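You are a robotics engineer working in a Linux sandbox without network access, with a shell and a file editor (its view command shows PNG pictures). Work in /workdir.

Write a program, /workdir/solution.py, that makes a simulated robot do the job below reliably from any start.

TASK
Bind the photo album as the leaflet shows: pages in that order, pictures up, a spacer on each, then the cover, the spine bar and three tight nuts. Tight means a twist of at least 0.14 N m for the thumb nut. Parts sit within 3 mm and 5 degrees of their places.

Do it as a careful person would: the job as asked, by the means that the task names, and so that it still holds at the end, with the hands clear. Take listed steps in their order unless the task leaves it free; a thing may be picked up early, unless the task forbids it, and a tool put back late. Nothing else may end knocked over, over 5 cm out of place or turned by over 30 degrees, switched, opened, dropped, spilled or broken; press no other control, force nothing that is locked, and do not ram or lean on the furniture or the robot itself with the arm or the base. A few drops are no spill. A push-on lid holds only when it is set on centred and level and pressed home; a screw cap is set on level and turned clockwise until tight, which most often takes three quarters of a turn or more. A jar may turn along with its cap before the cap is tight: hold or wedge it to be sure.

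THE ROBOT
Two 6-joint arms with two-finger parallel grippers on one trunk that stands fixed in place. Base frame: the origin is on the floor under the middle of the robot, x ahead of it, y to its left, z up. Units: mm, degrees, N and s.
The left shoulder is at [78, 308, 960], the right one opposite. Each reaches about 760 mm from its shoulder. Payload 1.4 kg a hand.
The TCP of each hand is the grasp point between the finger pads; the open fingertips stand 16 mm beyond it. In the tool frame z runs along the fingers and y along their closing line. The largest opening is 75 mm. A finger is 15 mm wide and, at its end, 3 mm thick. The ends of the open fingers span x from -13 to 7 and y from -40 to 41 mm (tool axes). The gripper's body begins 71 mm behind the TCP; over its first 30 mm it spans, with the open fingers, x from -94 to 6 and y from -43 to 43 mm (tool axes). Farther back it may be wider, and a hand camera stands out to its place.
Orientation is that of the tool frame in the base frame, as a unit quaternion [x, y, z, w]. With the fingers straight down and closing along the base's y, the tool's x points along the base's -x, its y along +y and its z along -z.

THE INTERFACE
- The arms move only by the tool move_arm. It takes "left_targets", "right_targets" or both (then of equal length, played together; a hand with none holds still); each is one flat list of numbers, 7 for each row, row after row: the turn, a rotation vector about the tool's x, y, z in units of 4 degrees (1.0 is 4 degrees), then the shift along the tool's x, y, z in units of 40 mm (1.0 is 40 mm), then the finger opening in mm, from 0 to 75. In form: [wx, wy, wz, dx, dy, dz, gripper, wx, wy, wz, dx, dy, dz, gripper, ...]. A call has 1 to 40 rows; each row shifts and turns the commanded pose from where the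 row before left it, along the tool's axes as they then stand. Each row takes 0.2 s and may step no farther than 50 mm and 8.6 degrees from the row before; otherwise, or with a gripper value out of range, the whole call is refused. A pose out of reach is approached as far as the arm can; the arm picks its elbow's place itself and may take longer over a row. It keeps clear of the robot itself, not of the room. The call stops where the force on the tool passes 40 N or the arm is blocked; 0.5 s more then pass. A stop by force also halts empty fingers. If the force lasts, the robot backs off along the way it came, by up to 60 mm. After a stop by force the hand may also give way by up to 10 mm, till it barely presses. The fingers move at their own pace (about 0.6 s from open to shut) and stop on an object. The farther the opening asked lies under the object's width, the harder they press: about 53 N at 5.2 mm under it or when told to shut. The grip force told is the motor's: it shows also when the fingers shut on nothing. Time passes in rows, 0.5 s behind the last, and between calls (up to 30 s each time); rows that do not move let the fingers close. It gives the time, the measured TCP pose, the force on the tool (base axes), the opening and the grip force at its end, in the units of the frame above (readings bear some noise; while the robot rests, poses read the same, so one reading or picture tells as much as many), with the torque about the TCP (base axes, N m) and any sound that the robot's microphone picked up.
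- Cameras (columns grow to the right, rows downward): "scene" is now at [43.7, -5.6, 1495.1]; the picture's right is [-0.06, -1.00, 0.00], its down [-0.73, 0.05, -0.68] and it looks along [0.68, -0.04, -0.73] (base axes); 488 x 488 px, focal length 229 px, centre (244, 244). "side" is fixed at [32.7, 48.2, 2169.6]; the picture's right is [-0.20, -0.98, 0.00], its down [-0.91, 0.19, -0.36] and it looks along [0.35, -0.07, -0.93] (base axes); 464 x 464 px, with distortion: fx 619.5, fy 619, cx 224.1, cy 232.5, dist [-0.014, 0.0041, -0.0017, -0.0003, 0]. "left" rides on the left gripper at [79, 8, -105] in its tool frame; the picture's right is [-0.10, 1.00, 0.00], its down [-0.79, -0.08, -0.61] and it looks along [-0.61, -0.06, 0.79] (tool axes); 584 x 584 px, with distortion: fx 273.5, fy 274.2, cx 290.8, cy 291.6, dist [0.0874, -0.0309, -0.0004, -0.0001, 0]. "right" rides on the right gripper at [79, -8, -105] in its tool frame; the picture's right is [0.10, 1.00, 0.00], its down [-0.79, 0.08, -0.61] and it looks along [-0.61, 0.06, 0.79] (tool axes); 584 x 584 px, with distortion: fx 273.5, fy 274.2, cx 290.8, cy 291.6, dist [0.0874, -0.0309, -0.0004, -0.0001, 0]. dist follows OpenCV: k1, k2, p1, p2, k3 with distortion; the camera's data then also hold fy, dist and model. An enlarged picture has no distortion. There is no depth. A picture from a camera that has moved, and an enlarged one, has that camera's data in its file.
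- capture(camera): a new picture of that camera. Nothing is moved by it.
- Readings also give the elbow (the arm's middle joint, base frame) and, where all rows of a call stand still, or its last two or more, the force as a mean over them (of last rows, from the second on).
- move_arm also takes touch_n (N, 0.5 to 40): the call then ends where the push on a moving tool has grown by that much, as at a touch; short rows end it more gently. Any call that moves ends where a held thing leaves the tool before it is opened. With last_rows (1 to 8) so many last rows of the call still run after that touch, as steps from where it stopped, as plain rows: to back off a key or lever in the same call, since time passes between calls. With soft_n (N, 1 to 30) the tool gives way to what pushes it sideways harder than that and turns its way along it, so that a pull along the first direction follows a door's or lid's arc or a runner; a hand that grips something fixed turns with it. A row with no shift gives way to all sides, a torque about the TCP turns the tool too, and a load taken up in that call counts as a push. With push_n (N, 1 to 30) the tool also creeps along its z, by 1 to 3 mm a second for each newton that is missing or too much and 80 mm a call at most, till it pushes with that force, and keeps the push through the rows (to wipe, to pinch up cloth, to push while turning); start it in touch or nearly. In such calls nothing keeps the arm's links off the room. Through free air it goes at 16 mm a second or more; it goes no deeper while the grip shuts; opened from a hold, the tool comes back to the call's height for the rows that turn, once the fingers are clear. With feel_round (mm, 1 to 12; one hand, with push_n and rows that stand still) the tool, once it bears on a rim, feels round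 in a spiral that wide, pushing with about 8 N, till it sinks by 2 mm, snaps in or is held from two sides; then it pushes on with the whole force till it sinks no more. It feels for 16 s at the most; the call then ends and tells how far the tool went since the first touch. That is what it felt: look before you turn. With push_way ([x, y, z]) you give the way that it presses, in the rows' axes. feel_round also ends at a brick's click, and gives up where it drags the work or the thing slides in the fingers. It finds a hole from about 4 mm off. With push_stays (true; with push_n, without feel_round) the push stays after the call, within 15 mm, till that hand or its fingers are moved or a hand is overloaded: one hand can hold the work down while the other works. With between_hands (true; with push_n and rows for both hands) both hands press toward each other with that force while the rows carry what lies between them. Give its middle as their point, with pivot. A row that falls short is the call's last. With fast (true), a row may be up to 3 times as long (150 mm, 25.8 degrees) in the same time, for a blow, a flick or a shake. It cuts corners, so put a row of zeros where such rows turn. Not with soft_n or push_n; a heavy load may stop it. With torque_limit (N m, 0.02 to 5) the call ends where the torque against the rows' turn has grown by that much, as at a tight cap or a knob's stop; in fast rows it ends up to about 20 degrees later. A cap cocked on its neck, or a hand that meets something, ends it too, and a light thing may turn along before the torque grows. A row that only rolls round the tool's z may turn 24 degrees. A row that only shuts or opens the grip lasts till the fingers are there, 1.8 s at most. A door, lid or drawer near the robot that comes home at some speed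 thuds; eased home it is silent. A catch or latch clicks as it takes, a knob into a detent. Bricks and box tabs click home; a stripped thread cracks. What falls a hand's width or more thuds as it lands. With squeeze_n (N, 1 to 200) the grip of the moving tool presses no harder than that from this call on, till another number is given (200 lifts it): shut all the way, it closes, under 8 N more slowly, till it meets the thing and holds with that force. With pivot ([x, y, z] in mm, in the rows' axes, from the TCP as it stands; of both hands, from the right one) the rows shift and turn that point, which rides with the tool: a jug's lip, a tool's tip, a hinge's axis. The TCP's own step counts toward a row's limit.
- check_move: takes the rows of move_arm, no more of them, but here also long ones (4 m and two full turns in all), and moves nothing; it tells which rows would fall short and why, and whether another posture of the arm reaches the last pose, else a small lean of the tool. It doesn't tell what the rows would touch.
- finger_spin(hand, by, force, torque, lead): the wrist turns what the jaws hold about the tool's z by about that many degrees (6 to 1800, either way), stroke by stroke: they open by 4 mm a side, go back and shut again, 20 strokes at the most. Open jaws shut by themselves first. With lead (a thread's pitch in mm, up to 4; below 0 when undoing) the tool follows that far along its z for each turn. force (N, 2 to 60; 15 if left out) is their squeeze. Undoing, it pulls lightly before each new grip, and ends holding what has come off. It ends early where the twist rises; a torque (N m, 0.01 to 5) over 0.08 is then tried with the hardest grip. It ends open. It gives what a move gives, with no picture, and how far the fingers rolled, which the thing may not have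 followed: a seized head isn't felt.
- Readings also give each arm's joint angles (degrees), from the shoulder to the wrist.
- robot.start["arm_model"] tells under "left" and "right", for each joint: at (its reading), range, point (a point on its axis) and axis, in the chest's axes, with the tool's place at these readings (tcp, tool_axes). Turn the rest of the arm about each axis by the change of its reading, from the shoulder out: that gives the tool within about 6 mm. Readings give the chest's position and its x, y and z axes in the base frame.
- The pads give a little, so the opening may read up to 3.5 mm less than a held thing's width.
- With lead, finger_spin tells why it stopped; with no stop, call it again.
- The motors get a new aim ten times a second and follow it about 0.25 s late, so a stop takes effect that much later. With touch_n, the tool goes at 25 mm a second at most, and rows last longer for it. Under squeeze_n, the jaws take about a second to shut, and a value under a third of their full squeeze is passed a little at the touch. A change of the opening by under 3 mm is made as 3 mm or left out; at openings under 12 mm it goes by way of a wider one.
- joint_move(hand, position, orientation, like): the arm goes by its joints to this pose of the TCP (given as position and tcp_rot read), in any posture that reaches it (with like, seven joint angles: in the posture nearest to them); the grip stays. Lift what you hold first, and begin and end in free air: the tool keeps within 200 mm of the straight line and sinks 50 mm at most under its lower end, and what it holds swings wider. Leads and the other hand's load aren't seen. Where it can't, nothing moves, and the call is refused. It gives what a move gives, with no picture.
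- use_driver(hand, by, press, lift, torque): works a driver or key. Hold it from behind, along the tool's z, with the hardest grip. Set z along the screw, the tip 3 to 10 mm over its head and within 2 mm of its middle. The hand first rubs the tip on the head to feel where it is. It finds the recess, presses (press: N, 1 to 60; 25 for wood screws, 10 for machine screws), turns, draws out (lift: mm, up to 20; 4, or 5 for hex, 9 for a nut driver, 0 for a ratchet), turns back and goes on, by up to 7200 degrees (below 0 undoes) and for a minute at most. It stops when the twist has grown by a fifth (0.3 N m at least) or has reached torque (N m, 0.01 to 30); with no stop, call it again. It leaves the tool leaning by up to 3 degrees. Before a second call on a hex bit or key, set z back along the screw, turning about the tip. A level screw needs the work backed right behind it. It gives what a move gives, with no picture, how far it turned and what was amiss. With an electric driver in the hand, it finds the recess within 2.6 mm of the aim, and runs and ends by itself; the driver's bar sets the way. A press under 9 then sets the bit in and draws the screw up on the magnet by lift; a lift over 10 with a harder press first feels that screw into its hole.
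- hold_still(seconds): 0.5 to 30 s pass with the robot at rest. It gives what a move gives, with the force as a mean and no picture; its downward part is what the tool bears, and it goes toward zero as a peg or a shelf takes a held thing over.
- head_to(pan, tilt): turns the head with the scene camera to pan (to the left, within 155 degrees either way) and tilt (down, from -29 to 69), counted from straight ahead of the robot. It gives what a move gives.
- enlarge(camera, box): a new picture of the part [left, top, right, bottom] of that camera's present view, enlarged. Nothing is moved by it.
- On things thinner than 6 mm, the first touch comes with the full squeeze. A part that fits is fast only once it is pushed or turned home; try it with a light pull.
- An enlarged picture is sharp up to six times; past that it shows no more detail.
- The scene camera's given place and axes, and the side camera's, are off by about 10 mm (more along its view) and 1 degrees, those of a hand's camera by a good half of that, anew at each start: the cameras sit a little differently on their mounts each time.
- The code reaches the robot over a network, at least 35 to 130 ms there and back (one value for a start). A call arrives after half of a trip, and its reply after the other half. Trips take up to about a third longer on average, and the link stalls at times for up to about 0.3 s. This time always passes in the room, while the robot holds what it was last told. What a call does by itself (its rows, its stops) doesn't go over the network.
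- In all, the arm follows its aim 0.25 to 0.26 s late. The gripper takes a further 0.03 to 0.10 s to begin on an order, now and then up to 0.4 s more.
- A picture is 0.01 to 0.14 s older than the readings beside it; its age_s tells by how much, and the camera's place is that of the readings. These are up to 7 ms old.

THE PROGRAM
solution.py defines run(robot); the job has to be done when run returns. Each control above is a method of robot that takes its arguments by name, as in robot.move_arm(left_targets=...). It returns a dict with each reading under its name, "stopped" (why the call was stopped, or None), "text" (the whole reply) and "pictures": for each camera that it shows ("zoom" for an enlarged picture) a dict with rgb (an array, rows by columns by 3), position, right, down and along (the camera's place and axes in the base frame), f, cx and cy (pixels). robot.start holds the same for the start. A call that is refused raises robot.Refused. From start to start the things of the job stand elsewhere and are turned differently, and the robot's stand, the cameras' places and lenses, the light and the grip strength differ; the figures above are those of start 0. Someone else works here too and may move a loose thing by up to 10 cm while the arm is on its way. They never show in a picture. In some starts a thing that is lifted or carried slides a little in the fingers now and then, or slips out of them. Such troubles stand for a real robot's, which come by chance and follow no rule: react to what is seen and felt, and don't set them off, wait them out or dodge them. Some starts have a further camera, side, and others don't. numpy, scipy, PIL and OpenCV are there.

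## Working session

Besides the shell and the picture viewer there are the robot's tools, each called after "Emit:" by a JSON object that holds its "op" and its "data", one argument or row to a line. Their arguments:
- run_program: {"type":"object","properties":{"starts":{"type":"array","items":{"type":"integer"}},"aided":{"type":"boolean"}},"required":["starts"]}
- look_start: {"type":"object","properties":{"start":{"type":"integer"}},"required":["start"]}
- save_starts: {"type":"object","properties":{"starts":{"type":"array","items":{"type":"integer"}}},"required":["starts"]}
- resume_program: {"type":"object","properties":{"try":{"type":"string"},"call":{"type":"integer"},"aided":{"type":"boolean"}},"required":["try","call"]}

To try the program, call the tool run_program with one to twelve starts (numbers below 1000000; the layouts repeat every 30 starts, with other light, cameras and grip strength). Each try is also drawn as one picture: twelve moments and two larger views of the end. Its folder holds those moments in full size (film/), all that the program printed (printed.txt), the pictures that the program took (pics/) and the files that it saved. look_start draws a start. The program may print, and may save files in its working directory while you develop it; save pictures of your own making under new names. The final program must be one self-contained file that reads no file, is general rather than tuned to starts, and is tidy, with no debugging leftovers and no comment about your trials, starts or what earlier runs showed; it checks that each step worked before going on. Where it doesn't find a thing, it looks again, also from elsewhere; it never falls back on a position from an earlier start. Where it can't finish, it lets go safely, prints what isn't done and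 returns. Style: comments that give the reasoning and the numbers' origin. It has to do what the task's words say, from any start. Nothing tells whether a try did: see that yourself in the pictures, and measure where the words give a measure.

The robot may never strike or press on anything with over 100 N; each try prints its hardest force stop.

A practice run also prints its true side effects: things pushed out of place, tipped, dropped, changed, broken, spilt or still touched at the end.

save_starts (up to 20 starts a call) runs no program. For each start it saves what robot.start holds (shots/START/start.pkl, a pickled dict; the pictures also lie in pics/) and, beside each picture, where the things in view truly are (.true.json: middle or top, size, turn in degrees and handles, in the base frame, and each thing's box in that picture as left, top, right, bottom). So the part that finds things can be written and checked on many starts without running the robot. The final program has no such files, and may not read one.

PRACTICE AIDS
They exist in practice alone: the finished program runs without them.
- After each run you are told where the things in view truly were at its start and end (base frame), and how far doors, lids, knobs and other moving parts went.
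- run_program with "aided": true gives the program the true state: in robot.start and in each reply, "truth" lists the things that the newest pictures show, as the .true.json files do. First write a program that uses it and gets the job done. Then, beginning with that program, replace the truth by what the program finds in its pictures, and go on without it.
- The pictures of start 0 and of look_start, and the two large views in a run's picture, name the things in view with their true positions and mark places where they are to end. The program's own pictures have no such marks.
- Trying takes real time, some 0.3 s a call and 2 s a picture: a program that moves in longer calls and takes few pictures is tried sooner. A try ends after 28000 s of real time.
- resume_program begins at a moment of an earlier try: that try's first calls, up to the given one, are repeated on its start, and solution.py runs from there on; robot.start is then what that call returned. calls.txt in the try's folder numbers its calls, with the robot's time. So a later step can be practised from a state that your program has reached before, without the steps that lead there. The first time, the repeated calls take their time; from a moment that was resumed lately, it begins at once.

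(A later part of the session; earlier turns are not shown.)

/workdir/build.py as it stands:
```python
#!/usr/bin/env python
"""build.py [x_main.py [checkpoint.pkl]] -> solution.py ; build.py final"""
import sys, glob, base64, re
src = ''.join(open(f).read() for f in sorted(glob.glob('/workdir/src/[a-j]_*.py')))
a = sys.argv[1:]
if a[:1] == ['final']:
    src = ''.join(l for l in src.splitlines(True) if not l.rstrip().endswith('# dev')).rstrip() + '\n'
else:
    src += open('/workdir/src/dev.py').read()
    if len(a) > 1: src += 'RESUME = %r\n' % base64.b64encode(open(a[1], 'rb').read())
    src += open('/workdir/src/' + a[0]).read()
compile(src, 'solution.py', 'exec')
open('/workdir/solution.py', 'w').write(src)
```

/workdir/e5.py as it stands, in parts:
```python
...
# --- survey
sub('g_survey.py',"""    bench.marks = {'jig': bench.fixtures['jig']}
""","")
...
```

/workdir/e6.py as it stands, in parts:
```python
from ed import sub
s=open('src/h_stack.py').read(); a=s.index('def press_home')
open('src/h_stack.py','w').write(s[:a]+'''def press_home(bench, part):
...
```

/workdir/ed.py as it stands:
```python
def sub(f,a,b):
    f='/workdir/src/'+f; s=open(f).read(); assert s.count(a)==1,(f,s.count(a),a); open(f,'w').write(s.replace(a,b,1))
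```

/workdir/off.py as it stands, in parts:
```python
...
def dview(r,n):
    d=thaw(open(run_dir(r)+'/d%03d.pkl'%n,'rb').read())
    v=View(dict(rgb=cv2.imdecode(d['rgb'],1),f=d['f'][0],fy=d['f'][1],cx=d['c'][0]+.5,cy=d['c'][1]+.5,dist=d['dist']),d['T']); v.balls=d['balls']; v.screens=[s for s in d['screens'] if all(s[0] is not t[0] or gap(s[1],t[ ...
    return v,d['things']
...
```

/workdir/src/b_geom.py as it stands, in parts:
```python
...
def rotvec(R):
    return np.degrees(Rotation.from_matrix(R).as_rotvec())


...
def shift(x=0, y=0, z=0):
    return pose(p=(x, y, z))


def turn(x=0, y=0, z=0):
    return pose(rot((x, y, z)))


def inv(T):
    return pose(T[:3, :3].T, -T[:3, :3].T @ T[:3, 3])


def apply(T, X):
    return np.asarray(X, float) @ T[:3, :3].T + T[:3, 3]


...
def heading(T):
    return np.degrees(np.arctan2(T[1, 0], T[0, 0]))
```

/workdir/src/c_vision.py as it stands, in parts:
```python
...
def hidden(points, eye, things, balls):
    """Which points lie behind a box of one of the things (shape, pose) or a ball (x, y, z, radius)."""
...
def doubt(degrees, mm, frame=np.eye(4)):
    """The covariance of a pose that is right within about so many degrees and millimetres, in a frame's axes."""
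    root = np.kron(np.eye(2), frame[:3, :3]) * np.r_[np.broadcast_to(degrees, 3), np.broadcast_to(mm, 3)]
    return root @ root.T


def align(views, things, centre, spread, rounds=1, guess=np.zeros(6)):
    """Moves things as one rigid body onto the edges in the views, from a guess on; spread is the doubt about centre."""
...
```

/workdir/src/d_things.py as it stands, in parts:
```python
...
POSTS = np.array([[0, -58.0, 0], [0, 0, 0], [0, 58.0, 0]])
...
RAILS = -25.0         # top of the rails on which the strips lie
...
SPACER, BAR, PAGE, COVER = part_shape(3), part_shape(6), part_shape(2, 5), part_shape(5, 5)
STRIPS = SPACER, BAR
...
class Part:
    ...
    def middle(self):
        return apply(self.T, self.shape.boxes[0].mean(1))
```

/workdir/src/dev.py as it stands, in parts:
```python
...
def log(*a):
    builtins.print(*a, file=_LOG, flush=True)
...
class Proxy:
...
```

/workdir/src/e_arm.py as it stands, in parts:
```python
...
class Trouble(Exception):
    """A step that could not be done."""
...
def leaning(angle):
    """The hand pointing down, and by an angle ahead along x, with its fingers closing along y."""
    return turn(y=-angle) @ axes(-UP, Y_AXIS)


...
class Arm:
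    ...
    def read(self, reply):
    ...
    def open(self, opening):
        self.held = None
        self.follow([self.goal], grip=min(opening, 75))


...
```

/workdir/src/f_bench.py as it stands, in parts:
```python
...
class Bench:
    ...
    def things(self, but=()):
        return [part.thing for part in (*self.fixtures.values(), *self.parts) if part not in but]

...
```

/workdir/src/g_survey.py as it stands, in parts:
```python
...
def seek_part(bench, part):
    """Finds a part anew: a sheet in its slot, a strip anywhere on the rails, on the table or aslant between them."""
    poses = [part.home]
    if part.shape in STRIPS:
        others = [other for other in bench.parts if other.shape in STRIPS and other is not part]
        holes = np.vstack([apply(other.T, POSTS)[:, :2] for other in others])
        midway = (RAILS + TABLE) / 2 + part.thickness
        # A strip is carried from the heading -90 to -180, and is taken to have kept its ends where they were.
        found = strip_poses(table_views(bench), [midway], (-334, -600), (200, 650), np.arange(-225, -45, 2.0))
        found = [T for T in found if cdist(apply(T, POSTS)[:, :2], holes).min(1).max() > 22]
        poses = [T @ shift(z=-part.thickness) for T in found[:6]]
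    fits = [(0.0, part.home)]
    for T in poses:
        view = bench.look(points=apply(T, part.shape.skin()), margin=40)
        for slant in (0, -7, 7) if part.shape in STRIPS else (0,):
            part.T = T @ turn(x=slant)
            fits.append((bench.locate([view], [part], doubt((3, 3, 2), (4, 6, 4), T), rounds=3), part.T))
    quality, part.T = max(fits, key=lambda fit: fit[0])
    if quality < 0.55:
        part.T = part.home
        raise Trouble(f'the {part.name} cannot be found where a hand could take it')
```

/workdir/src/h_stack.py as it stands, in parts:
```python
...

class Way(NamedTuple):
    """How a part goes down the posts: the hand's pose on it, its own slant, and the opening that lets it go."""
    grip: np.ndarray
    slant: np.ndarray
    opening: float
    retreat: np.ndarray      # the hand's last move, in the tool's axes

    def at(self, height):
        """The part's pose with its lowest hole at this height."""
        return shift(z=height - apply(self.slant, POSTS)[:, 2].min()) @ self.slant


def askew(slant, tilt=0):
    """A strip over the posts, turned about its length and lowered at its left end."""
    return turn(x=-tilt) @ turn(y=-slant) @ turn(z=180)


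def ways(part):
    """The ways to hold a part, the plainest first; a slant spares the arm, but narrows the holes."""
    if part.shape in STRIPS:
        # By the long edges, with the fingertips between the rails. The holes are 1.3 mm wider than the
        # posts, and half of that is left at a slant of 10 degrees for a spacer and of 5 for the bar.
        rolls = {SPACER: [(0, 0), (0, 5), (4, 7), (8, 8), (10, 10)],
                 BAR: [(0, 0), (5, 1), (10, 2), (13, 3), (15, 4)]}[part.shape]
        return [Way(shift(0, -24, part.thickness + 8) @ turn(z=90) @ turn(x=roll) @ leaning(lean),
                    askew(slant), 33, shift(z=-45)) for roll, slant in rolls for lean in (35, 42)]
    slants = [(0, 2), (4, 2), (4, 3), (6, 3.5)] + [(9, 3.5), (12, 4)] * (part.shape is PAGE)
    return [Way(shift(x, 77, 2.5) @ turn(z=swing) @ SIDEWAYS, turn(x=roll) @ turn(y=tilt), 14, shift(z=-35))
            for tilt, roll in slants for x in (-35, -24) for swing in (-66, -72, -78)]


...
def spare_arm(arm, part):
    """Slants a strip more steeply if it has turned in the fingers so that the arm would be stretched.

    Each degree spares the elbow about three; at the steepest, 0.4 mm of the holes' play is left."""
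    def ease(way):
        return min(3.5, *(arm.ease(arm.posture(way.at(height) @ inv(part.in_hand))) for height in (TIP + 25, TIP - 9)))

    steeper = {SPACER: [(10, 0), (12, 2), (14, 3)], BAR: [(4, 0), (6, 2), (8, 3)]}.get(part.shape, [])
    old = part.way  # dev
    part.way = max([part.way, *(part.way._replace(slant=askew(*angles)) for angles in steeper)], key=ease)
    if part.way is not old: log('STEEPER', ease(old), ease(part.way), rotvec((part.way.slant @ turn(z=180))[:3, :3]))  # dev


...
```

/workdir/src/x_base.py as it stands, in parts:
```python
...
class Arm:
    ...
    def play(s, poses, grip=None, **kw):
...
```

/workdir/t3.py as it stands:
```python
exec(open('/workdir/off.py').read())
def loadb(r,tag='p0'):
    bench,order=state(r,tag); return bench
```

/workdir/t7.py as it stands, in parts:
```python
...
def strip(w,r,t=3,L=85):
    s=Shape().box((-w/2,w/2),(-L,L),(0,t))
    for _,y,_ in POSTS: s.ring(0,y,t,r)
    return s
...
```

View /workdir/v/m.png

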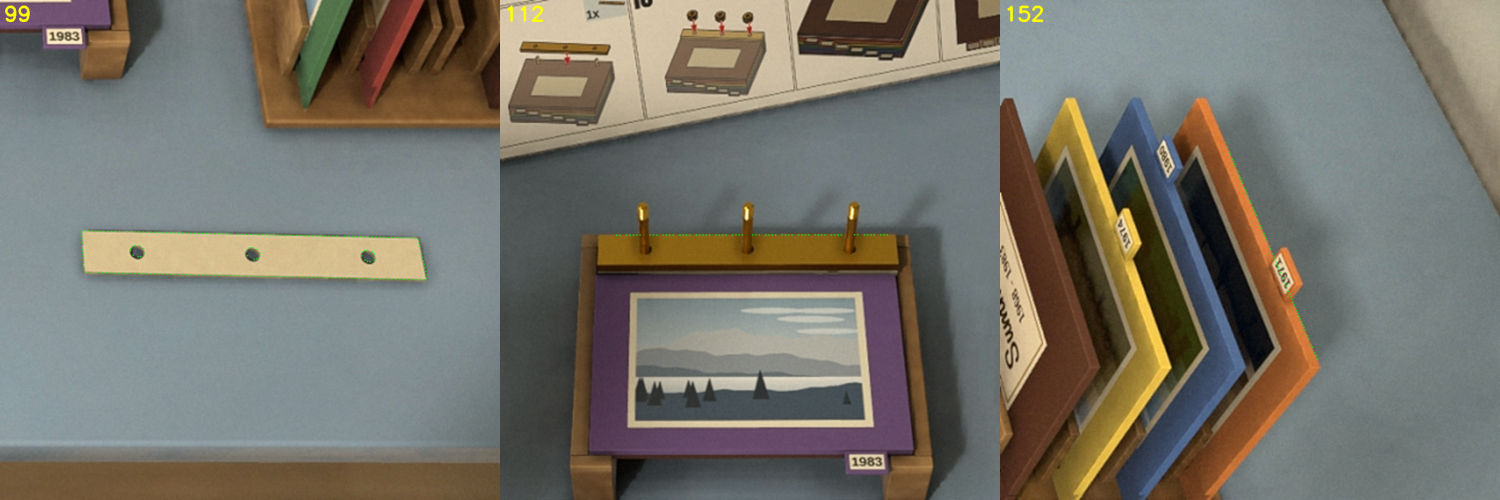

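```bash
cd /workdir; grep -n "^def hidden" -A22 src/c_vision.py; python - <<'E'
from ed import sub
sub('g_survey.py','''        found = [T for T in found if cdist(apply(T, POSTS)[:, :2], holes).min(1).max() > 22]
''','''        found = [T for T in found if cdist(apply(T, POSTS)[:, :2], holes).min(1).max() > 22]
        # Where the holes are hidden, any one straight edge would pass for a strip.
        screens = bench.things(but=[part])
        found = [T for T in found if hidden(apply(T, POSTS), bench.head[:3, 3], screens, np.zeros((0, 4))).sum() < 2]
''')
sub('g_survey.py','''doubt((3, 3, 2), (4, 6, 4), T), rounds=3)''','''spread, rounds=3)''')
sub('g_survey.py','''        for slant in (0, -7, 7) if part.shape in STRIPS else (0,):
''','''        # A strip is too narrow for the head to tell its roll, so it is taken to lie on its face.
        spread = doubt((3, 0.5 if part.shape in STRIPS else 3, 2), (4, 6, 4), T)
        for slant in (0, -7, 7) if part.shape in STRIPS else (0,):
''')
sub('h_stack.py','''    old = part.way  # dev
    part.way = max([part.way, *(part.way._replace(slant=askew(*angles)) for angles in steeper)], key=ease)
''','''    old = part.way  # dev
    if ease(part.way) < 2.5:
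        part.way = max([part.way, *(part.way._replace(slant=askew(*angles)) for angles in steeper)], key=ease)
''')
E
cat > t32.py <<'E'
exec(open('/workdir/t3.py').read())
for run,ns in (('050_start56',(99,112,152)),('050_start232',(124,)),):
    bench=loadb(run,'p3')
    for n in ns:
        v,th=dview(run,n); sh,T=th[0]
        T0=shift(*T[:2,3],-32.5)@turn(z=heading(T))
        print(n,T[:3,3],heading(T),'hidden',hidden(apply(T0@shift(z=3),POSTS),bench.head[:3,3],bench.things(),np.zeros((0,4))))
        for roll in (3,0.5):
            f=align([v],[(sh,T0)],T0[:3,3],doubt((3,roll,2),(4,6,4),T0),3); R=f.move@T0
            print('   ',roll,round(f.quality,2),R[:3,3],rotvec((inv(T0)@R)[:3,:3]))
E
python t32.py; for s in 56 30 50; do ./lg 050_start$s | sed -n '/=== PART 1/,/=== PART 3/p' | grep -E "PART|^   in|seen|ANCHOR" | cut -c1-60 | awk '/^   in/{k=$2;next}{print k,$0}'; done
```

```text
108:def hidden(points, eye, things, balls):
109-    """Which points lie behind a box of one of the things (shape, pose) or a ball (x, y, z, radius)."""
110-    behind = np.zeros(len(points), bool)
111-    for shape, T in things:
112-        P = apply(inv(T), points)
113-        D = apply(inv(T), eye) - P + 1e-9
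114-        for spans in shape.boxes:
115-            # The boxes are shrunk a little, so that they don't hide their own edges.
116-            t0, t1 = (spans[:, 0] + 0.3 - P) / D, (spans[:, 1] - 0.3 - P) / D
117-            near, far = np.minimum(t0, t1).max(1), np.maximum(t0, t1).min(1)
118-            behind |= (near < far) & (far > 0) & (near < 1)
119-    centres = balls[:, :3] - eye
120-    depth = unit(points - eye) @ centres.T
121-    pierced = (centres ** 2).sum(1) - depth ** 2 < balls[:, 3] ** 2
122-    between = (depth > 30) & (depth < np.linalg.norm(points - eye, axis=1)[:, None])
123-    return behind | (pierced & between).any(1)
124-
125-
126-def outline(view, things):
127-    """The edge points and directions of the things that a view should show."""
128-    P, D = map(np.vstack, zip(*(shape.edges(T, view.eye) for shape, T in things)))
129-    keep = view.shows(view.px(P), 4) & ((P - view.eye) @ view.T[:3, 2] > 20)
130-    P, D = P[keep], D[keep]
99 [-240.61 -150.73  -36.28] 179.51408472241383 hidden [False False False]
    3 0.71 [-240.39 -150.81  -36.78] [-1.31 -7.18 -0.08]
    0.5 0.62 [-240.56 -150.35  -34.54] [-2.13 -0.01  0.19]
112 [ 33.23  -6.1  -31.49] -178.25821404987937 hidden [ True  True  True]
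    3 0.71 [ 33.75  -6.12 -32.06] [-1.16  0.02 -0.62]
    0.5 0.71 [ 33.75  -6.12 -32.06] [-1.16  0.   -0.62]
152 [  23.99 -480.5   -32.14] -90.58090126824818 hidden [ True  True  True]
    3 0.7 [  23.99 -480.68  -32.37] [-0.37 -0.01  0.23]
    0.5 0.7 [  23.99 -480.68  -32.37] [-0.37 -0.    0.23]
124 [-238.22 -147.67  -35.49] -179.86589782539556 hidden [False False False]
    3 0.68 [-238.01 -147.77  -35.95] [-1.36 -6.58 -0.07]
    0.5 0.49 [-238.61 -147.48  -35.48] [-1.74 -0.03  0.05]
 === PART 1 spacer clock 186.7 call 131
3 seen holes [ 0.67  0.   38.36  0.71  0.06 41.04  0.75  0.13 
3 === PART 2 spine bar clock 223.4 call 162
15 seen holes [-0.91 -0.78 49.37  0.1  -0.77 49.64  1.12 -0.76 
3 seen holes [ 0.01 -0.64 40.25  0.72 -0.64 40.71  1.43 -0.63 
3 === PART 3 spacer clock 279.8 call 218
 === PART 1 spacer clock 250.8 call 146
5 seen holes [-0.04 -0.45 36.27  0.08 -0.39 38.96  0.21 -0.33 
5 === PART 2 spine bar clock 286.8 call 179
4 seen holes [ 0.14 -0.13 37.23  0.66 -0.12 37.85  1.18 -0.11 
4 === PART 3 spacer clock 322.4 call 211
 === PART 1 spacer clock 156.5 call 114
14 seen holes [-0.08 -0.87 40.62  0.63 -0.86 41.43  1.35 -0.85 
14 === PART 2 spine bar clock 202.4 call 156
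3 seen holes [ 0.4  -0.15 37.39  0.42 -0.08 40.25  0.43 -0.01 
3 === PART 3 spacer clock 240.2 call 188
```

```bash
cd /workdir; python - <<'E'
from ed import sub
sub('g_survey.py','''        # A strip is too narrow for the head to tell its roll, so it is taken to lie on its face.
        spread = doubt((3, 0.5 if part.shape in STRIPS else 3, 2), (4, 6, 4), T)
''','')
sub('g_survey.py','''spread, rounds=3)''','''doubt((3, 3, 2), (4, 6, 4), T), rounds=3)''')
sub('g_survey.py','''        raise Trouble(f'the {part.name} cannot be found where a hand could take it')
''','''        raise Trouble(f'the {part.name} cannot be found where a hand could take it')
    if part.shape in STRIPS:      # it is too narrow for the head to tell its roll, and is taken to lie on its face
        part.T = part.T @ turn(y=np.degrees(np.arcsin(part.T[2, 0])))
''')
E
sed -n '/^def seek_part/,$p' src/g_survey.py
cat > src/x13.py <<'E'
_survey, _stack, _thread = survey, stack, thread
_FAIL = {}
def survey(bench):
    o = _survey(bench)
    return [o[11], o[13], o[9]]
def clear_nuts(bench): pass
def stack(bench, part, again):
    if len(bench.stack) == 2: raise KeyError('enough')
    _stack(bench, part, again)
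def thread(bench, part):
    n = _FAIL[part] = _FAIL.get(part, 0) + 1
    if n < 3: raise Trouble('test')
    _thread(bench, part)
_run = run
def run(robot):
    robot = Proxy(robot)
    try:
        _run(robot); log('DONE', 'call', _CALLS[0], 'real', round(time.time() - _T0))
    except KeyError:
        pass
    except Exception:
        log('CRASH', traceback.format_exc()); builtins.print('CRASH')
E
python build.py x13.py
```

```text
def seek_part(bench, part):
    """Finds a part anew: a sheet in its slot, a strip anywhere on the rails, on the table or aslant between them."""
    poses = [part.home]
    if part.shape in STRIPS:
        others = [other for other in bench.parts if other.shape in STRIPS and other is not part]
        holes = np.vstack([apply(other.T, POSTS)[:, :2] for other in others])
        midway = (RAILS + TABLE) / 2 + part.thickness
        # A strip is carried from the heading -90 to -180, and is taken to have kept its ends where they were.
        found = strip_poses(table_views(bench), [midway], (-334, -600), (200, 650), np.arange(-225, -45, 2.0))
        found = [T for T in found if cdist(apply(T, POSTS)[:, :2], holes).min(1).max() > 22]
        # Where the holes are hidden, any one straight edge would pass for a strip.
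        screens = bench.things(but=[part])
        found = [T for T in found if hidden(apply(T, POSTS), bench.head[:3, 3], screens, np.zeros((0, 4))).sum() < 2]
        poses = [T @ shift(z=-part.thickness) for T in found[:6]]
    fits = [(0.0, part.home)]
    for T in poses:
        view = bench.look(points=apply(T, part.shape.skin()), margin=40)
        for slant in (0, -7, 7) if part.shape in STRIPS else (0,):
            part.T = T @ turn(x=slant)
            fits.append((bench.locate([view], [part], doubt((3, 3, 2), (4, 6, 4), T), rounds=3), part.T))
    quality, part.T = max(fits, key=lambda fit: fit[0])
    if quality < 0.55:
        part.T = part.home
        raise Trouble(f'the {part.name} cannot be found where a hand could take it')
    if part.shape in STRIPS:      # it is too narrow for the head to tell its roll, and is taken to lie on its face
        part.T = part.T @ turn(y=np.degrees(np.arcsin(part.T[2, 0])))
```

Emit:
{"op": "run_program", "data": {
  "starts": [56,50,16],
  "aided": true
}}

```text
start 56: the program ran to its end; ended at 204 s after 154 calls; force stops 0; side effects: none; picture: runs/051_start56/film.png
truly, at the start (base frame, mm): purple album page middle [520.0, -295.0, 824.0], turned 90.0 degrees; spacer strip middle [530.0, 123.0, 756.0], turned -90.0 degrees; blue album page middle [520.0, -397.0, 824.0], turned 90.0 degrees; spacer strip middle [530.0, 167.0, 756.0], turned -90.0 degrees; green album page middle [520.0, -227.0, 824.0], turned 90.0 degrees; spacer strip middle [530.0, 211.0, 756.0], turned -90.0 degrees; yellow album page middle [520.0, -363.0, 824.0], turned 90.0 degrees; spacer strip middle [530.0, 255.0, 756.0], turned -90.0 degrees; orange album page middle [520.0, -431.0, 824.0], turned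 90.0 degrees; spacer strip middle [530.0, 299.0, 756.0], turned -90.0 degrees; red album page middle [520.0, -261.0, 824.0], turned 90.0 degrees; spacer strip middle [530.0, 343.0, 756.0], turned -90.0 degrees; album front cover middle [520.0, -330.0, 818.0], turned 90.0 degrees; spine bar middle [530.0, 387.0, 758.0], turned -90.0 degrees; thumb nut middle [443.0, 54.0, 747.0], turned 46.0 degrees; thumb nut middle [404.0, 111.0, 747.0], turned 139.0 degrees
truly, at the end (base frame, mm): purple album page middle [520.0, -295.0, 824.0], turned 90.0 degrees; spacer strip middle [530.0, 123.0, 756.0], turned -90.0 degrees; blue album page middle [520.0, -397.0, 824.0], turned 90.0 degrees; spacer strip middle [530.0, 167.0, 756.0], turned -90.0 degrees; green album page middle [520.0, -227.0, 824.0], turned 90.0 degrees; spacer strip middle [530.0, 211.0, 756.0], turned -90.0 degrees; yellow album page middle [520.0, -363.0, 824.0], turned 90.0 degrees; spacer strip middle [530.0, 255.0, 756.0], turned -90.0 degrees; orange album page middle [520.0, -431.0, 824.0], turned 90.0 degrees; spacer strip middle [530.0, 299.0, 756.0], turned -90.0 degrees; red album page middle [520.0, -261.0, 824.0], turned 90.0 degrees; spacer strip middle [410.0, -203.0, 741.0], turned 166.0 degrees; album front cover middle [520.0, -330.0, 818.0], turned 90.0 degrees; spine bar middle [530.0, 387.0, 758.0], turned -90.0 degrees; thumb nut middle [443.0, 54.0, 747.0], turned 46.0 degrees; thumb nut middle [404.0, 111.0, 747.0], turned 139.0 degrees
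Trying again: test.
Trying again: test.
Trying again: the left hand has missed the spacer.
Trying again: the left hand has missed the spacer.
Giving up, as the left hand has missed the spacer. Not done: spacer (1 of 3 parts), spine bar (2 of 3 parts), spacer (3 of 3 parts), the right nut, the left nut, the middle nut, the last check of the nuts.

start 50: the program ran to its end; ended at 200 s after 148 calls; force stops 0; side effects: none; picture: runs/051_start50/film.png
truly, at the start (base frame, mm): purple album page middle [520.0, -295.0, 824.0], turned 90.0 degrees; spacer strip middle [530.0, 123.0, 756.0], turned -90.0 degrees; blue album page middle [520.0, -397.0, 824.0], turned 90.0 degrees; spacer strip middle [530.0, 167.0, 756.0], turned -90.0 degrees; green album page middle [520.0, -227.0, 824.0], turned 90.0 degrees; spacer strip middle [530.0, 211.0, 756.0], turned -90.0 degrees; yellow album page middle [520.0, -363.0, 824.0], turned 90.0 degrees; spacer strip middle [530.0, 255.0, 756.0], turned -90.0 degrees; orange album page middle [520.0, -431.0, 824.0], turned 90.0 degrees; spacer strip middle [530.0, 299.0, 756.0], turned -90.0 degrees; red album page middle [520.0, -261.0, 824.0], turned 90.0 degrees; spacer strip middle [530.0, 343.0, 756.0], turned -90.0 degrees; album front cover middle [520.0, -330.0, 818.0], turned 90.0 degrees; spine bar middle [530.0, 387.0, 758.0], turned -90.0 degrees; thumb nut middle [391.0, 143.0, 747.0], turned -119.0 degrees; thumb nut middle [347.0, -42.0, 747.0], turned -90.0 degrees
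truly, at the end (base frame, mm): purple album page middle [520.0, -295.0, 824.0], turned 90.0 degrees; spacer strip middle [530.0, 123.0, 756.0], turned -90.0 degrees; blue album page middle [520.0, -397.0, 824.0], turned 90.0 degrees; spacer strip middle [530.0, 167.0, 756.0], turned -90.0 degrees; green album page middle [520.0, -227.0, 824.0], turned 90.0 degrees; spacer strip middle [530.0, 211.0, 756.0], turned -90.0 degrees; yellow album page middle [520.0, -363.0, 824.0], turned 90.0 degrees; spacer strip middle [530.0, 255.0, 756.0], turned -90.0 degrees; orange album page middle [520.0, -431.0, 824.0], turned 90.0 degrees; spacer strip middle [530.0, 299.0, 756.0], turned -90.0 degrees; red album page middle [520.0, -261.0, 824.0], turned 90.0 degrees; spacer strip middle [416.0, -199.0, 741.0], turned 163.0 degrees; album front cover middle [520.0, -330.0, 818.0], turned 90.0 degrees; spine bar middle [530.0, 387.0, 758.0], turned -90.0 degrees; thumb nut middle [391.0, 143.0, 747.0], turned -119.0 degrees; thumb nut middle [347.0, -42.0, 747.0], turned -90.0 degrees
Trying again: test.
Trying again: test.
Trying again: the left hand has missed the spacer.
Trying again: the left hand has missed the spacer.
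Giving up, as the left hand has missed the spacer. Not done: spacer (1 of 3 parts), spine bar (2 of 3 parts), spacer (3 of 3 parts), the right nut, the left nut, the middle nut, the last check of the nuts.

start 16: the program ran to its end; ended at 215 s after 165 calls; force stops 0; side effects: none; picture: runs/051_start16/film.png
truly, at the start (base frame, mm): purple album page middle [470.0, -145.0, 824.0], turned 90.0 degrees; spacer strip middle [480.0, 273.0, 756.0], turned -90.0 degrees; blue album page middle [470.0, -247.0, 824.0], turned 90.0 degrees; spacer strip middle [480.0, 317.0, 756.0], turned -90.0 degrees; green album page middle [470.0, -77.0, 824.0], turned 90.0 degrees; spacer strip middle [480.0, 361.0, 756.0], turned -90.0 degrees; yellow album page middle [470.0, -213.0, 824.0], turned 90.0 degrees; spacer strip middle [480.0, 405.0, 756.0], turned -90.0 degrees; orange album page middle [470.0, -281.0, 824.0], turned 90.0 degrees; spacer strip middle [480.0, 449.0, 756.0], turned -90.0 degrees; red album page middle [470.0, -111.0, 824.0], turned 90.0 degrees; spacer strip middle [480.0, 493.0, 756.0], turned -90.0 degrees; album front cover middle [470.0, -180.0, 818.0], turned 90.0 degrees; spine bar middle [480.0, 537.0, 758.0], turned -90.0 degrees; thumb nut middle [416.0, 113.0, 747.0], turned -120.0 degrees; thumb nut middle [325.0, 4.0, 747.0], turned 61.0 degrees
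truly, at the end (base frame, mm): purple album page middle [470.0, -145.0, 824.0], turned 90.0 degrees; spacer strip middle [480.0, 273.0, 756.0], turned -90.0 degrees; blue album page middle [470.0, -247.0, 824.0], turned 90.0 degrees; spacer strip middle [480.0, 317.0, 756.0], turned -90.0 degrees; green album page middle [470.0, -77.0, 824.0], turned 90.0 degrees; spacer strip middle [480.0, 361.0, 756.0], turned -90.0 degrees; yellow album page middle [470.0, -213.0, 824.0], turned 90.0 degrees; spacer strip middle [480.0, 405.0, 756.0], turned -90.0 degrees; orange album page middle [470.0, -281.0, 824.0], turned 90.0 degrees; spacer strip middle [480.0, 449.0, 756.0], turned -90.0 degrees; red album page middle [470.0, -111.0, 824.0], turned 90.0 degrees; spacer strip middle [543.0, 110.0, 781.0], turned -180.0 degrees; album front cover middle [470.0, -180.0, 818.0], turned 90.0 degrees; spine bar middle [543.0, 111.0, 786.0], turned -180.0 degrees; thumb nut middle [416.0, 113.0, 747.0], turned -120.0 degrees; thumb nut middle [329.0, 6.0, 747.0], turned 61.0 degrees
Trying again: test.
Trying again: test.
Trying again: test.
Trying again: test.
```

```bash
cd /workdir; ./lg 051_start56 | sed -n '/=== PART 0/,$p' | grep -vE '^ *[~^]*$|File|^    [a-z_]|locate spacer \[0\.[0-4]?[0-9]?\]' | cut -c1-200 | head -70; ./lg 051_start16 | sed -n '/=== PART 0/,$p' | grep -E 'way|grasp|shut|high|STEEP|ANCHOR' | cut -c1-200
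```

```text
=== PART 0 spacer clock 35.3 call 47
way spacer [  0. -24.  11.] [ -9.55 -41.89   3.67] [  0. -10.  -0.] 7.3
  locate spacer [0.71] [ 0.62  0.42 -0.01 -4.54  1.24  0.88] [0.07 0.06 0.04 0.12 0.09 0.09] #44
  locate spacer [0.83] [-0.03  0.07 -0.01 -0.   -0.04 -0.04] [0.38 0.14 0.07 0.32 0.06 0.26] #45
at grasp [-0.02  0.11  0.04 -0.81  0.25 -0.09] [0.  0.7 1.7]
shut 21.1 10.5 [ 0.13  0.07  0.14 -1.49  0.72 -1.02] [-0.5  0.3  0.1]
lifted 21.1 [-1.4  0.8 -2.4]
TROUBLE Traceback (most recent call last):
<run_path>.Trouble: test
 #46
TROUBLE Traceback (most recent call last):
<run_path>.Trouble: test
 #47
  locate spacer [0.72] [ 1.06  7.56  0.21  2.33 -2.42 -3.07] [0.98 1.1  0.45 1.36 0.71 3.08] #48
  locate spacer [0.71] [-4.42  7.64  1.46  1.57 -1.9  -1.32] [1.02 1.1  0.48 1.39 0.73 3.15] #49
  locate spacer [0.68] [ 3.49  7.5  -2.61  1.96  0.23 -2.25] [1.67 1.12 0.73 1.47 1.2  3.32] #50
way spacer [  0. -24.  11.] [ -7.64 -41.93   2.93] [ 0. -8. -0.] 3.6
  locate spacer [0.81] [-1.09  0.02 -0.54  3.   -2.95 -2.84] [0.17 0.56 0.07 0.59 0.31 0.38] #63
  locate spacer [0.82] [-0.1   0.02 -0.01 -0.   -0.2  -0.12] [0.15 0.39 0.07 0.06 0.37 0.29] #64
ASTRAY left 85 [-1.02  0.47 -0.23  0.43 -4.45 17.59] [ 53.85  52.33  88.9   -0.91  70.58 -34.77] [ 53.97  52.83  89.28  -1.77  70.91 -34.95]
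ASTRAY left 86 [-1.39  0.7  -0.44 -0.71 -5.78 18.81] [ 53.93  52.26  89.36  -1.55  70.48 -34.78] [ 53.97  52.83  89.28  -1.77  70.91 -34.95]
ASTRAY left 87 [-1.33  1.24 -0.56 -1.82 -4.23 17.57] [ 53.85  52.22  89.33  -1.48  70.5  -34.81] [ 53.97  52.83  89.28  -1.77  70.91 -34.95]
ASTRAY left 88 [-1.23  1.27 -0.46 -2.89 -3.62 16.8 ] [ 53.94  52.24  89.22  -1.39  70.52 -34.9 ] [ 53.97  52.83  89.28  -1.77  70.91 -34.95]
at grasp [-0.39  0.11 -0.2  -0.25 -1.35  5.11] [0.1 3.2 8.6]
ASTRAY left 89 [-2.21 -0.62 -0.08  3.81 -7.62 16.4 ] [ 53.99  52.82  89.15  -3.69  71.68 -35.12] [ 53.97  52.83  89.28  -1.77  70.91 -34.95]
shut 0.0 2.5 [-1.28 -1.79  0.38  6.7  -4.99  4.78] [-0.8  3.1  4.3]
TROUBLE Traceback (most recent call last):
<run_path>.Trouble: the left hand has missed the spacer
 #65
ASTRAY left 91 [-2.05 -0.84 -0.16  4.31 -7.62 16.5 ] [ 53.97  52.85  89.14  -3.76  71.71 -35.4 ] [ 53.97  52.83  89.28  -1.77  70.91 -34.95]
way spacer [  0. -24.  11.] [ -7.64 -41.93   2.93] [ 0. -8. -0.] 3.2
  locate spacer [0.81] [-0.94  0.09 -0.57  2.88 -3.08 -2.33] [0.17 0.56 0.07 0.59 0.3  0.36] #81
  locate spacer [0.82] [-0.08  0.02 -0.01 -0.02 -0.16 -0.1 ] [0.15 0.39 0.07 0.07 0.36 0.28] #82
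ASTRAY left 115 [-0.65  0.43  0.19  3.03 -0.12 17.01] [ 51.4   56.11  80.8    5.5   65.9  -41.11] [ 51.46  56.63  80.97   4.85  66.12 -41.22]
ASTRAY left 116 [-0.95  0.53  0.29  3.3  -0.55 18.14] [ 51.39  56.01  81.02   5.2   65.9  -41.1 ] [ 51.46  56.63  80.97   4.85  66.12 -41.22]
ASTRAY left 117 [-0.63  0.89  0.22  2.36  0.49 17.15] [ 51.41  56.07  80.84   5.45  65.99 -41.12] [ 51.46  56.63  80.97   4.85  66.12 -41.22]
ASTRAY left 118 [-0.9   0.85  0.27  3.44 -0.72 18.63] [ 51.41  56.05  80.89   5.41  66.   -41.13] [ 51.46  56.63  80.97   4.85  66.12 -41.22]
at grasp [-0.14  0.08  0.05  0.35 -0.24  4.9 ] [-0.6  3.9  6.6]
ASTRAY left 119 [-2.27 -0.78 -0.23  4.84 -8.82 18.53] [ 51.91  56.67  80.71   3.11  66.3  -41.58] [ 51.46  56.63  80.97   4.85  66.12 -41.22]
shut 0.0 10.5 [-1.41 -1.56 -0.49  2.67 -7.7   4.72] [-1.7  4.3  5.2]
TROUBLE Traceback (most recent call last):
<run_path>.Trouble: the left hand has missed the spacer
 #83
ASTRAY left 121 [-2.3  -1.71  0.3   8.64 -9.02 18.43] [ 51.87  56.83  80.52   2.69  67.13 -41.68] [ 51.46  56.63  80.97   4.85  66.12 -41.22]
  locate spacer [0.72] [ 1.03  7.52  0.67  1.03 -2.35 -2.54] [1.26 0.93 0.65 1.32 0.61 2.66] #84
  locate spacer [0.72] [-3.68  8.18  2.48  0.7  -1.74 -1.73] [1.09 0.94 0.57 1.46 0.7  2.94] #85
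  locate spacer [0.69] [ 4.72  6.96 -1.79  1.04  0.29 -1.8 ] [1.67 0.97 0.86 1.43 1.   2.94] #86
  locate spacer [0.54] [ 1.07 -0.17  1.43 -1.45  0.35 -0.53] [2.6  0.68 0.44 2.53 1.19 3.41] #88
way spacer [  0. -24.  11.] [ -7.64 -41.93   2.93] [ 0. -8. -0.] 3.7
  locate spacer [0.81] [ 0.04 -0.09 -0.01  3.42 -3.8  -3.02] [0.17 0.55 0.07 0.6  0.31 0.35] #96
  locate spacer [0.81] [-0.01  0.02 -0.   -0.01 -0.05 -0.04] [0.15 0.38 0.07 0.09 0.35 0.28] #97
ASTRAY left 142 [-0.31  0.36  0.14  1.46 -0.69 17.9 ] [ 49.91  59.89  72.58  11.9   62.79 -46.02] [ 49.78  60.48  72.69  11.17  62.83 -46.11]
ASTRAY left 143 [-0.65  0.49  0.15  1.5  -1.43 18.76] [ 49.8   59.87  72.69  11.7   62.5  -45.99] [ 49.78  60.48  72.69  11.17  62.83 -46.11]
ASTRAY left 144 [-0.91  0.81 -0.12  0.21 -2.12 18.93] [ 49.77  59.91  72.64  11.73  62.39 -46.01] [ 49.78  60.48  72.69  11.16  62.83 -46.11]
ASTRAY left 145 [-1.23  1.06 -0.24 -0.32 -2.87 19.49] [ 49.68  59.89  72.71  11.61  62.39 -46.01] [ 49.78  60.48  72.69  11.16  62.83 -46.11]
at grasp [-0.32  0.25 -0.19 -1.01 -0.96  5.05] [-0.3  2.6  6.4]
ASTRAY left 146 [-2.06 -0.93 -0.22  4.98 -7.37 19.29] [ 49.82  60.28  72.79   9.41  63.2  -46.5 ] [ 49.78  60.48  72.69  11.16  62.83 -46.11]
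shut 0.2 0.2 [-1.2  -1.7  -0.08  5.35 -4.51  4.78] [-2.2  2.3  4. ]
TROUBLE Traceback (most recent call last):
<run_path>.Trouble: the left hand has missed the spacer
 #98
ASTRAY left 148 [-2.28 -1.19 -0.05  5.78 -7.17 19.39] [ 49.78  60.23  72.99   9.    63.31 -46.41] [ 49.78  60.48  72.69  11.16  62.83 -46.11]
ANCHOR left [ 0.2  -1.01  0.33  0.58 -0.09  0.18]
  then [ 0.02  0.28 -0.66  0.28 -0.18 -0.33]
DONE call 154 real 200
way spacer [  0. -24.  11.] [  0. -35.   0.] [ 0.  0. -0.] 8.0
at grasp [ 0.01 -0.03 -0.11 -0.36  0.92  0.35] [-1.2 -1.2  2.1]
shut 21.2 11.2 [ 0.21  0.12  0.04 -0.76  1.68 -0.98] [-0.4 -0.1  0.6]
way spacer [  0. -24.  11.] [  0. -42.   0.] [ 0.  0. -0.] 6.0
at grasp [-0.08  0.28 -0.24 -0.68 -0.23  1.48] [-2.2  3.3 11. ]
shut 21.2 12.8 [-0.34  0.07 -0.25 -0.15 -0.89  1.23] [-1.9  4.6  7.4]
high holes [ 3.76 -1.47 77.08  3.31 -1.46 77.51  2.85 -1.46 77.95] F [-1.1  0.   0.5] q [ 11.  52.  56.  61.  49. -76.] open 21.2
way spine bar [  0. -24.  14.] [  0. -35.   0.] [ 0.  0. -0.] 8.0
at grasp [-0.04  0.14  0.08 -0.94  0.39 -0.54] [ 0.8  0.  -1.3]
shut 21.8 12.4 [-0.27  0.5  -0.17 -2.07 -0.61 -0.66] [-0.5 -0.7  0.1]
way spine bar [  0. -24.  14.] [  0. -42.   0.] [ 0.  0. -0.] 7.1
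at grasp [-0.19  0.22 -0.05 -0.21 -0.83  1.27] [-1.4  2.6  8.2]
shut 21.8 14.5 [-0.33  0.19 -0.09 -0.76 -0.65  1.28] [-3.6  4.   7.1]
high holes [-1.51  4.16 70.18 -0.95  4.16 70.2  -0.38  4.16 70.23] F [-3.3  0.3 -2.1] q [ 11.  52.  58.  61.  50. -75.] open 21.6
```

```bash
cd /workdir; python - <<'E'
from ed import sub
sub('h_stack.py','''        return [Way(shift(0, -24, part.thickness + 8) @ turn(z=90) @ turn(x=roll) @ leaning(lean),
                    askew(slant), 33, shift(z=-45)) for roll, slant in rolls for lean in (35, 42)]
''','''        if part.middle[2] < RAILS - 3:      # on the table, the upper finger of a rolled hand would pass over it
            rolls = [(0, 0)] + [(5 * (part.shape is BAR), *angles) for angles in STEEP[part.shape]]
        return [Way(shift(0, -24, part.thickness + 8) @ turn(z=90) @ turn(x=roll) @ leaning(lean),
                    askew(*angles), 33, shift(z=-45)) for roll, *angles in rolls for lean in (35, 42)]
''')
sub('h_stack.py','''

class Way(NamedTuple):''','''# Slants and tilts of a strip for an arm that is hard put to it; the last leave 0.4 mm of the holes' play.
STEEP = {SPACER: [(10, 0), (12, 2), (14, 3)], BAR: [(4, 0), (6, 2), (8, 3)]}


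class Way(NamedTuple):''')
sub('h_stack.py','''    """Slants a strip more steeply if it has turned in the fingers so that the arm would be stretched.

    Each degree spares the elbow about three; at the steepest, 0.4 mm of the holes' play is left."""
''','''    """Slants a strip more steeply if it has turned in the fingers; each degree spares a stretched elbow three."""
''')
sub('h_stack.py','''    steeper = {SPACER: [(10, 0), (12, 2), (14, 3)], BAR: [(4, 0), (6, 2), (8, 3)]}.get(part.shape, [])
''','')
sub('h_stack.py','''    if ease(part.way) < 2.5:
        part.way = max([part.way, *(part.way._replace(slant=askew(*angles)) for angles in steeper)], key=ease)
''','''    if part.shape in STRIPS and ease(part.way) < 2.5:
        part.way = max([part.way, *(part.way._replace(slant=askew(*angles)) for angles in STEEP[part.shape])], key=ease)
''')
E
sed -n 1,66p src/h_stack.py; python build.py x13.py
```

```text
# ---------------------------------------------------------------- stacking
# The left hand puts all parts on the posts. From the front no hand gets low enough, as the wrist
# would meet the robot's base plate; so it comes from the left and holds a sheet by its side edge.
# The right hand draws each sheet from the rack by its fore-edge and hands it over.

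FORE_EDGE = shift(-121, -50, 2.5) @ turn(z=-26) @ axes(X_AXIS, UP)
SIDEWAYS = axes(X_AXIS, -UP)                    # the left hand on a sheet, but for its place and heading
MEETING = shift(600, 0, 1080) @ turn(z=46)      # in the base frame; both arms are far from their limits
# Slants and tilts of a strip for an arm that is hard put to it; the last leave 0.4 mm of the holes' play.
STEEP = {SPACER: [(10, 0), (12, 2), (14, 3)], BAR: [(4, 0), (6, 2), (8, 3)]}


class Way(NamedTuple):
    """How a part goes down the posts: the hand's pose on it, its own slant, and the opening that lets it go."""
    grip: np.ndarray
    slant: np.ndarray
    opening: float
    retreat: np.ndarray      # the hand's last move, in the tool's axes

    def at(self, height):
        """The part's pose with its lowest hole at this height."""
        return shift(z=height - apply(self.slant, POSTS)[:, 2].min()) @ self.slant


def askew(slant, tilt=0):
    """A strip over the posts, turned about its length and lowered at its left end."""
    return turn(x=-tilt) @ turn(y=-slant) @ turn(z=180)


def ways(part):
    """The ways to hold a part, the plainest first; a slant spares the arm, but narrows the holes."""
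    if part.shape in STRIPS:
        # By the long edges, with the fingertips between the rails. The holes are 1.3 mm wider than the
        # posts, and half of that is left at a slant of 10 degrees for a spacer and of 5 for the bar.
        rolls = {SPACER: [(0, 0), (0, 5), (4, 7), (8, 8), (10, 10)],
                 BAR: [(0, 0), (5, 1), (10, 2), (13, 3), (15, 4)]}[part.shape]
        if part.middle[2] < RAILS - 3:      # on the table, the upper finger of a rolled hand would pass over it
            rolls = [(0, 0)] + [(5 * (part.shape is BAR), *angles) for angles in STEEP[part.shape]]
        return [Way(shift(0, -24, part.thickness + 8) @ turn(z=90) @ turn(x=roll) @ leaning(lean),
                    askew(*angles), 33, shift(z=-45)) for roll, *angles in rolls for lean in (35, 42)]
    slants = [(0, 2), (4, 2), (4, 3), (6, 3.5)] + [(9, 3.5), (12, 4)] * (part.shape is PAGE)
    return [Way(shift(x, 77, 2.5) @ turn(z=swing) @ SIDEWAYS, turn(x=roll) @ turn(y=tilt), 14, shift(z=-35))
            for tilt, roll in slants for x in (-35, -24) for swing in (-66, -72, -78)]


def best_way(bench, part):
    """The plainest way that keeps the left arm well within its limits and off the things round it."""
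    arm = bench.left
    clearance = bench.surroundings(arm, but=[part])

    def merit(way):
        low = way.at(np.clip(bench.height + 12, 25, TIP - 9)) @ way.grip
        q = arm.posture(low)
        postures = [q] + [arm.solve(T, q) for T in (way.at(TIP + 28) @ way.grip, low @ way.retreat)]
        tight = [q]
        if part.shape in STRIPS:
            tight.append(arm.posture(part.T @ way.grip))
            postures += [tight[1], arm.posture(shift(z=50) @ part.T @ way.grip)]
        ease = min(AMPLE, *map(arm.ease, postures))
        return ease if ease < 0 else min(ease, *(clearance(q, way.opening) + 6 for q in tight))

    way = max(ways(part), key=merit)
    if merit(way) < -3 and part.shape in STRIPS:      # both ends are alike; one that has fallen may lie the other way round
        part.T = part.T @ turn(z=180)
        way = max(ways(part), key=merit)
    log('way', part.name, way.grip[:3, 3], rotvec(inv(turn(z=90) @ leaning(0))[:3, :3] @ way.grip[:3, :3]) if part.shape in STRIPS else round(heading(way.grip)), rotvec((way.slant @ turn(z=180 * (part.shape in STRIPS)))[:3, :3]), round(merit(way), 1))  # dev
```

Emit:
{"op": "run_program", "data": {
  "starts": [56,50,14],
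  "aided": true
}}

```text
start 56: the program ran to its end; ended at 238 s after 181 calls; force stops 0; side effects: none; picture: runs/052_start56/film.png
truly, at the start (base frame, mm): purple album page middle [520.0, -295.0, 824.0], turned 90.0 degrees; spacer strip middle [530.0, 123.0, 756.0], turned -90.0 degrees; blue album page middle [520.0, -397.0, 824.0], turned 90.0 degrees; spacer strip middle [530.0, 167.0, 756.0], turned -90.0 degrees; green album page middle [520.0, -227.0, 824.0], turned 90.0 degrees; spacer strip middle [530.0, 211.0, 756.0], turned -90.0 degrees; yellow album page middle [520.0, -363.0, 824.0], turned 90.0 degrees; spacer strip middle [530.0, 255.0, 756.0], turned -90.0 degrees; orange album page middle [520.0, -431.0, 824.0], turned 90.0 degrees; spacer strip middle [530.0, 299.0, 756.0], turned -90.0 degrees; red album page middle [520.0, -261.0, 824.0], turned 90.0 degrees; spacer strip middle [530.0, 343.0, 756.0], turned -90.0 degrees; album front cover middle [520.0, -330.0, 818.0], turned 90.0 degrees; spine bar middle [530.0, 387.0, 758.0], turned -90.0 degrees; thumb nut middle [443.0, 54.0, 747.0], turned 46.0 degrees; thumb nut middle [404.0, 111.0, 747.0], turned 139.0 degrees
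truly, at the end (base frame, mm): purple album page middle [520.0, -295.0, 824.0], turned 90.0 degrees; spacer strip middle [530.0, 123.0, 756.0], turned -90.0 degrees; blue album page middle [520.0, -397.0, 824.0], turned 90.0 degrees; spacer strip middle [530.0, 167.0, 756.0], turned -90.0 degrees; green album page middle [520.0, -227.0, 824.0], turned 90.0 degrees; spacer strip middle [530.0, 211.0, 756.0], turned -90.0 degrees; yellow album page middle [520.0, -363.0, 824.0], turned 90.0 degrees; spacer strip middle [530.0, 255.0, 756.0], turned -90.0 degrees; orange album page middle [520.0, -431.0, 824.0], turned 90.0 degrees; spacer strip middle [530.0, 299.0, 756.0], turned -90.0 degrees; red album page middle [520.0, -261.0, 824.0], turned 90.0 degrees; spacer strip middle [594.0, -40.0, 781.0], turned 180.0 degrees; album front cover middle [520.0, -330.0, 818.0], turned 90.0 degrees; spine bar middle [594.0, -40.0, 786.0], turned -180.0 degrees; thumb nut middle [443.0, 54.0, 747.0], turned 46.0 degrees; thumb nut middle [404.0, 111.0, 747.0], turned 139.0 degrees
Trying again: test.
Trying again: test.
Trying again: test.
Trying again: test.

start 50: the program ran to its end; ended at 288 s after 207 calls; force stops 0; side effects: none; picture: runs/052_start50/film.png
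truly, at the start (base frame, mm): purple album page middle [520.0, -295.0, 824.0], turned 90.0 degrees; spacer strip middle [530.0, 123.0, 756.0], turned -90.0 degrees; blue album page middle [520.0, -397.0, 824.0], turned 90.0 degrees; spacer strip middle [530.0, 167.0, 756.0], turned -90.0 degrees; green album page middle [520.0, -227.0, 824.0], turned 90.0 degrees; spacer strip middle [530.0, 211.0, 756.0], turned -90.0 degrees; yellow album page middle [520.0, -363.0, 824.0], turned 90.0 degrees; spacer strip middle [530.0, 255.0, 756.0], turned -90.0 degrees; orange album page middle [520.0, -431.0, 824.0], turned 90.0 degrees; spacer strip middle [530.0, 299.0, 756.0], turned -90.0 degrees; red album page middle [520.0, -261.0, 824.0], turned 90.0 degrees; spacer strip middle [530.0, 343.0, 756.0], turned -90.0 degrees; album front cover middle [520.0, -330.0, 818.0], turned 90.0 degrees; spine bar middle [530.0, 387.0, 758.0], turned -90.0 degrees; thumb nut middle [391.0, 143.0, 747.0], turned -119.0 degrees; thumb nut middle [347.0, -42.0, 747.0], turned -90.0 degrees
truly, at the end (base frame, mm): 
Trying again: test.
Trying again: test.
Trying again: test.
Trying again: test.
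Trying again: the left arm cannot reach far enough.
Trying again: the left arm cannot reach far enough.
Giving up, as the left arm cannot reach far enough. Not done: spine bar (2 of 3 parts), spacer (3 of 3 parts), the right nut, the left nut, the middle nut, the last check of the nuts.

start 14: the program ran to its end; ended at 217 s after 177 calls; force stops 0; side effects: none; picture: runs/052_start14/film.png
truly, at the start (base frame, mm): purple album page middle [470.0, -295.0, 824.0], turned 90.0 degrees; spacer strip middle [480.0, 123.0, 756.0], turned -90.0 degrees; blue album page middle [470.0, -397.0, 824.0], turned 90.0 degrees; spacer strip middle [480.0, 167.0, 756.0], turned -90.0 degrees; green album page middle [470.0, -227.0, 824.0], turned 90.0 degrees; spacer strip middle [480.0, 211.0, 756.0], turned -90.0 degrees; yellow album page middle [470.0, -363.0, 824.0], turned 90.0 degrees; spacer strip middle [480.0, 255.0, 756.0], turned -90.0 degrees; orange album page middle [470.0, -431.0, 824.0], turned 90.0 degrees; spacer strip middle [480.0, 299.0, 756.0], turned -90.0 degrees; red album page middle [470.0, -261.0, 824.0], turned 90.0 degrees; spacer strip middle [480.0, 343.0, 756.0], turned -90.0 degrees; album front cover middle [470.0, -330.0, 818.0], turned 90.0 degrees; spine bar middle [480.0, 387.0, 758.0], turned -90.0 degrees; thumb nut middle [330.0, 62.0, 747.0], turned -160.0 degrees; thumb nut middle [337.0, -140.0, 747.0], turned 67.0 degrees
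truly, at the end (base frame, mm): purple album page middle [470.0, -295.0, 824.0], turned 90.0 degrees; spacer strip middle [480.0, 123.0, 756.0], turned -90.0 degrees; blue album page middle [470.0, -397.0, 824.0], turned 90.0 degrees; spacer strip middle [480.0, 167.0, 756.0], turned -90.0 degrees; green album page middle [470.0, -227.0, 824.0], turned 90.0 degrees; spacer strip middle [480.0, 211.0, 756.0], turned -90.0 degrees; yellow album page middle [470.0, -363.0, 824.0], turned 90.0 degrees; spacer strip middle [480.0, 255.0, 756.0], turned -90.0 degrees; orange album page middle [470.0, -431.0, 824.0], turned 90.0 degrees; spacer strip middle [480.0, 299.0, 756.0], turned -90.0 degrees; red album page middle [470.0, -261.0, 824.0], turned 90.0 degrees; spacer strip middle [544.0, -40.0, 781.0], turned -180.0 degrees; album front cover middle [470.0, -330.0, 818.0], turned 90.0 degrees; spine bar middle [543.0, -39.0, 786.0], turned -180.0 degrees; thumb nut middle [330.0, 62.0, 747.0], turned -160.0 degrees; thumb nut middle [350.0, -140.0, 747.0], turned 77.0 degrees
Trying again: test.
Trying again: test.
Trying again: test.
Trying again: test.
```

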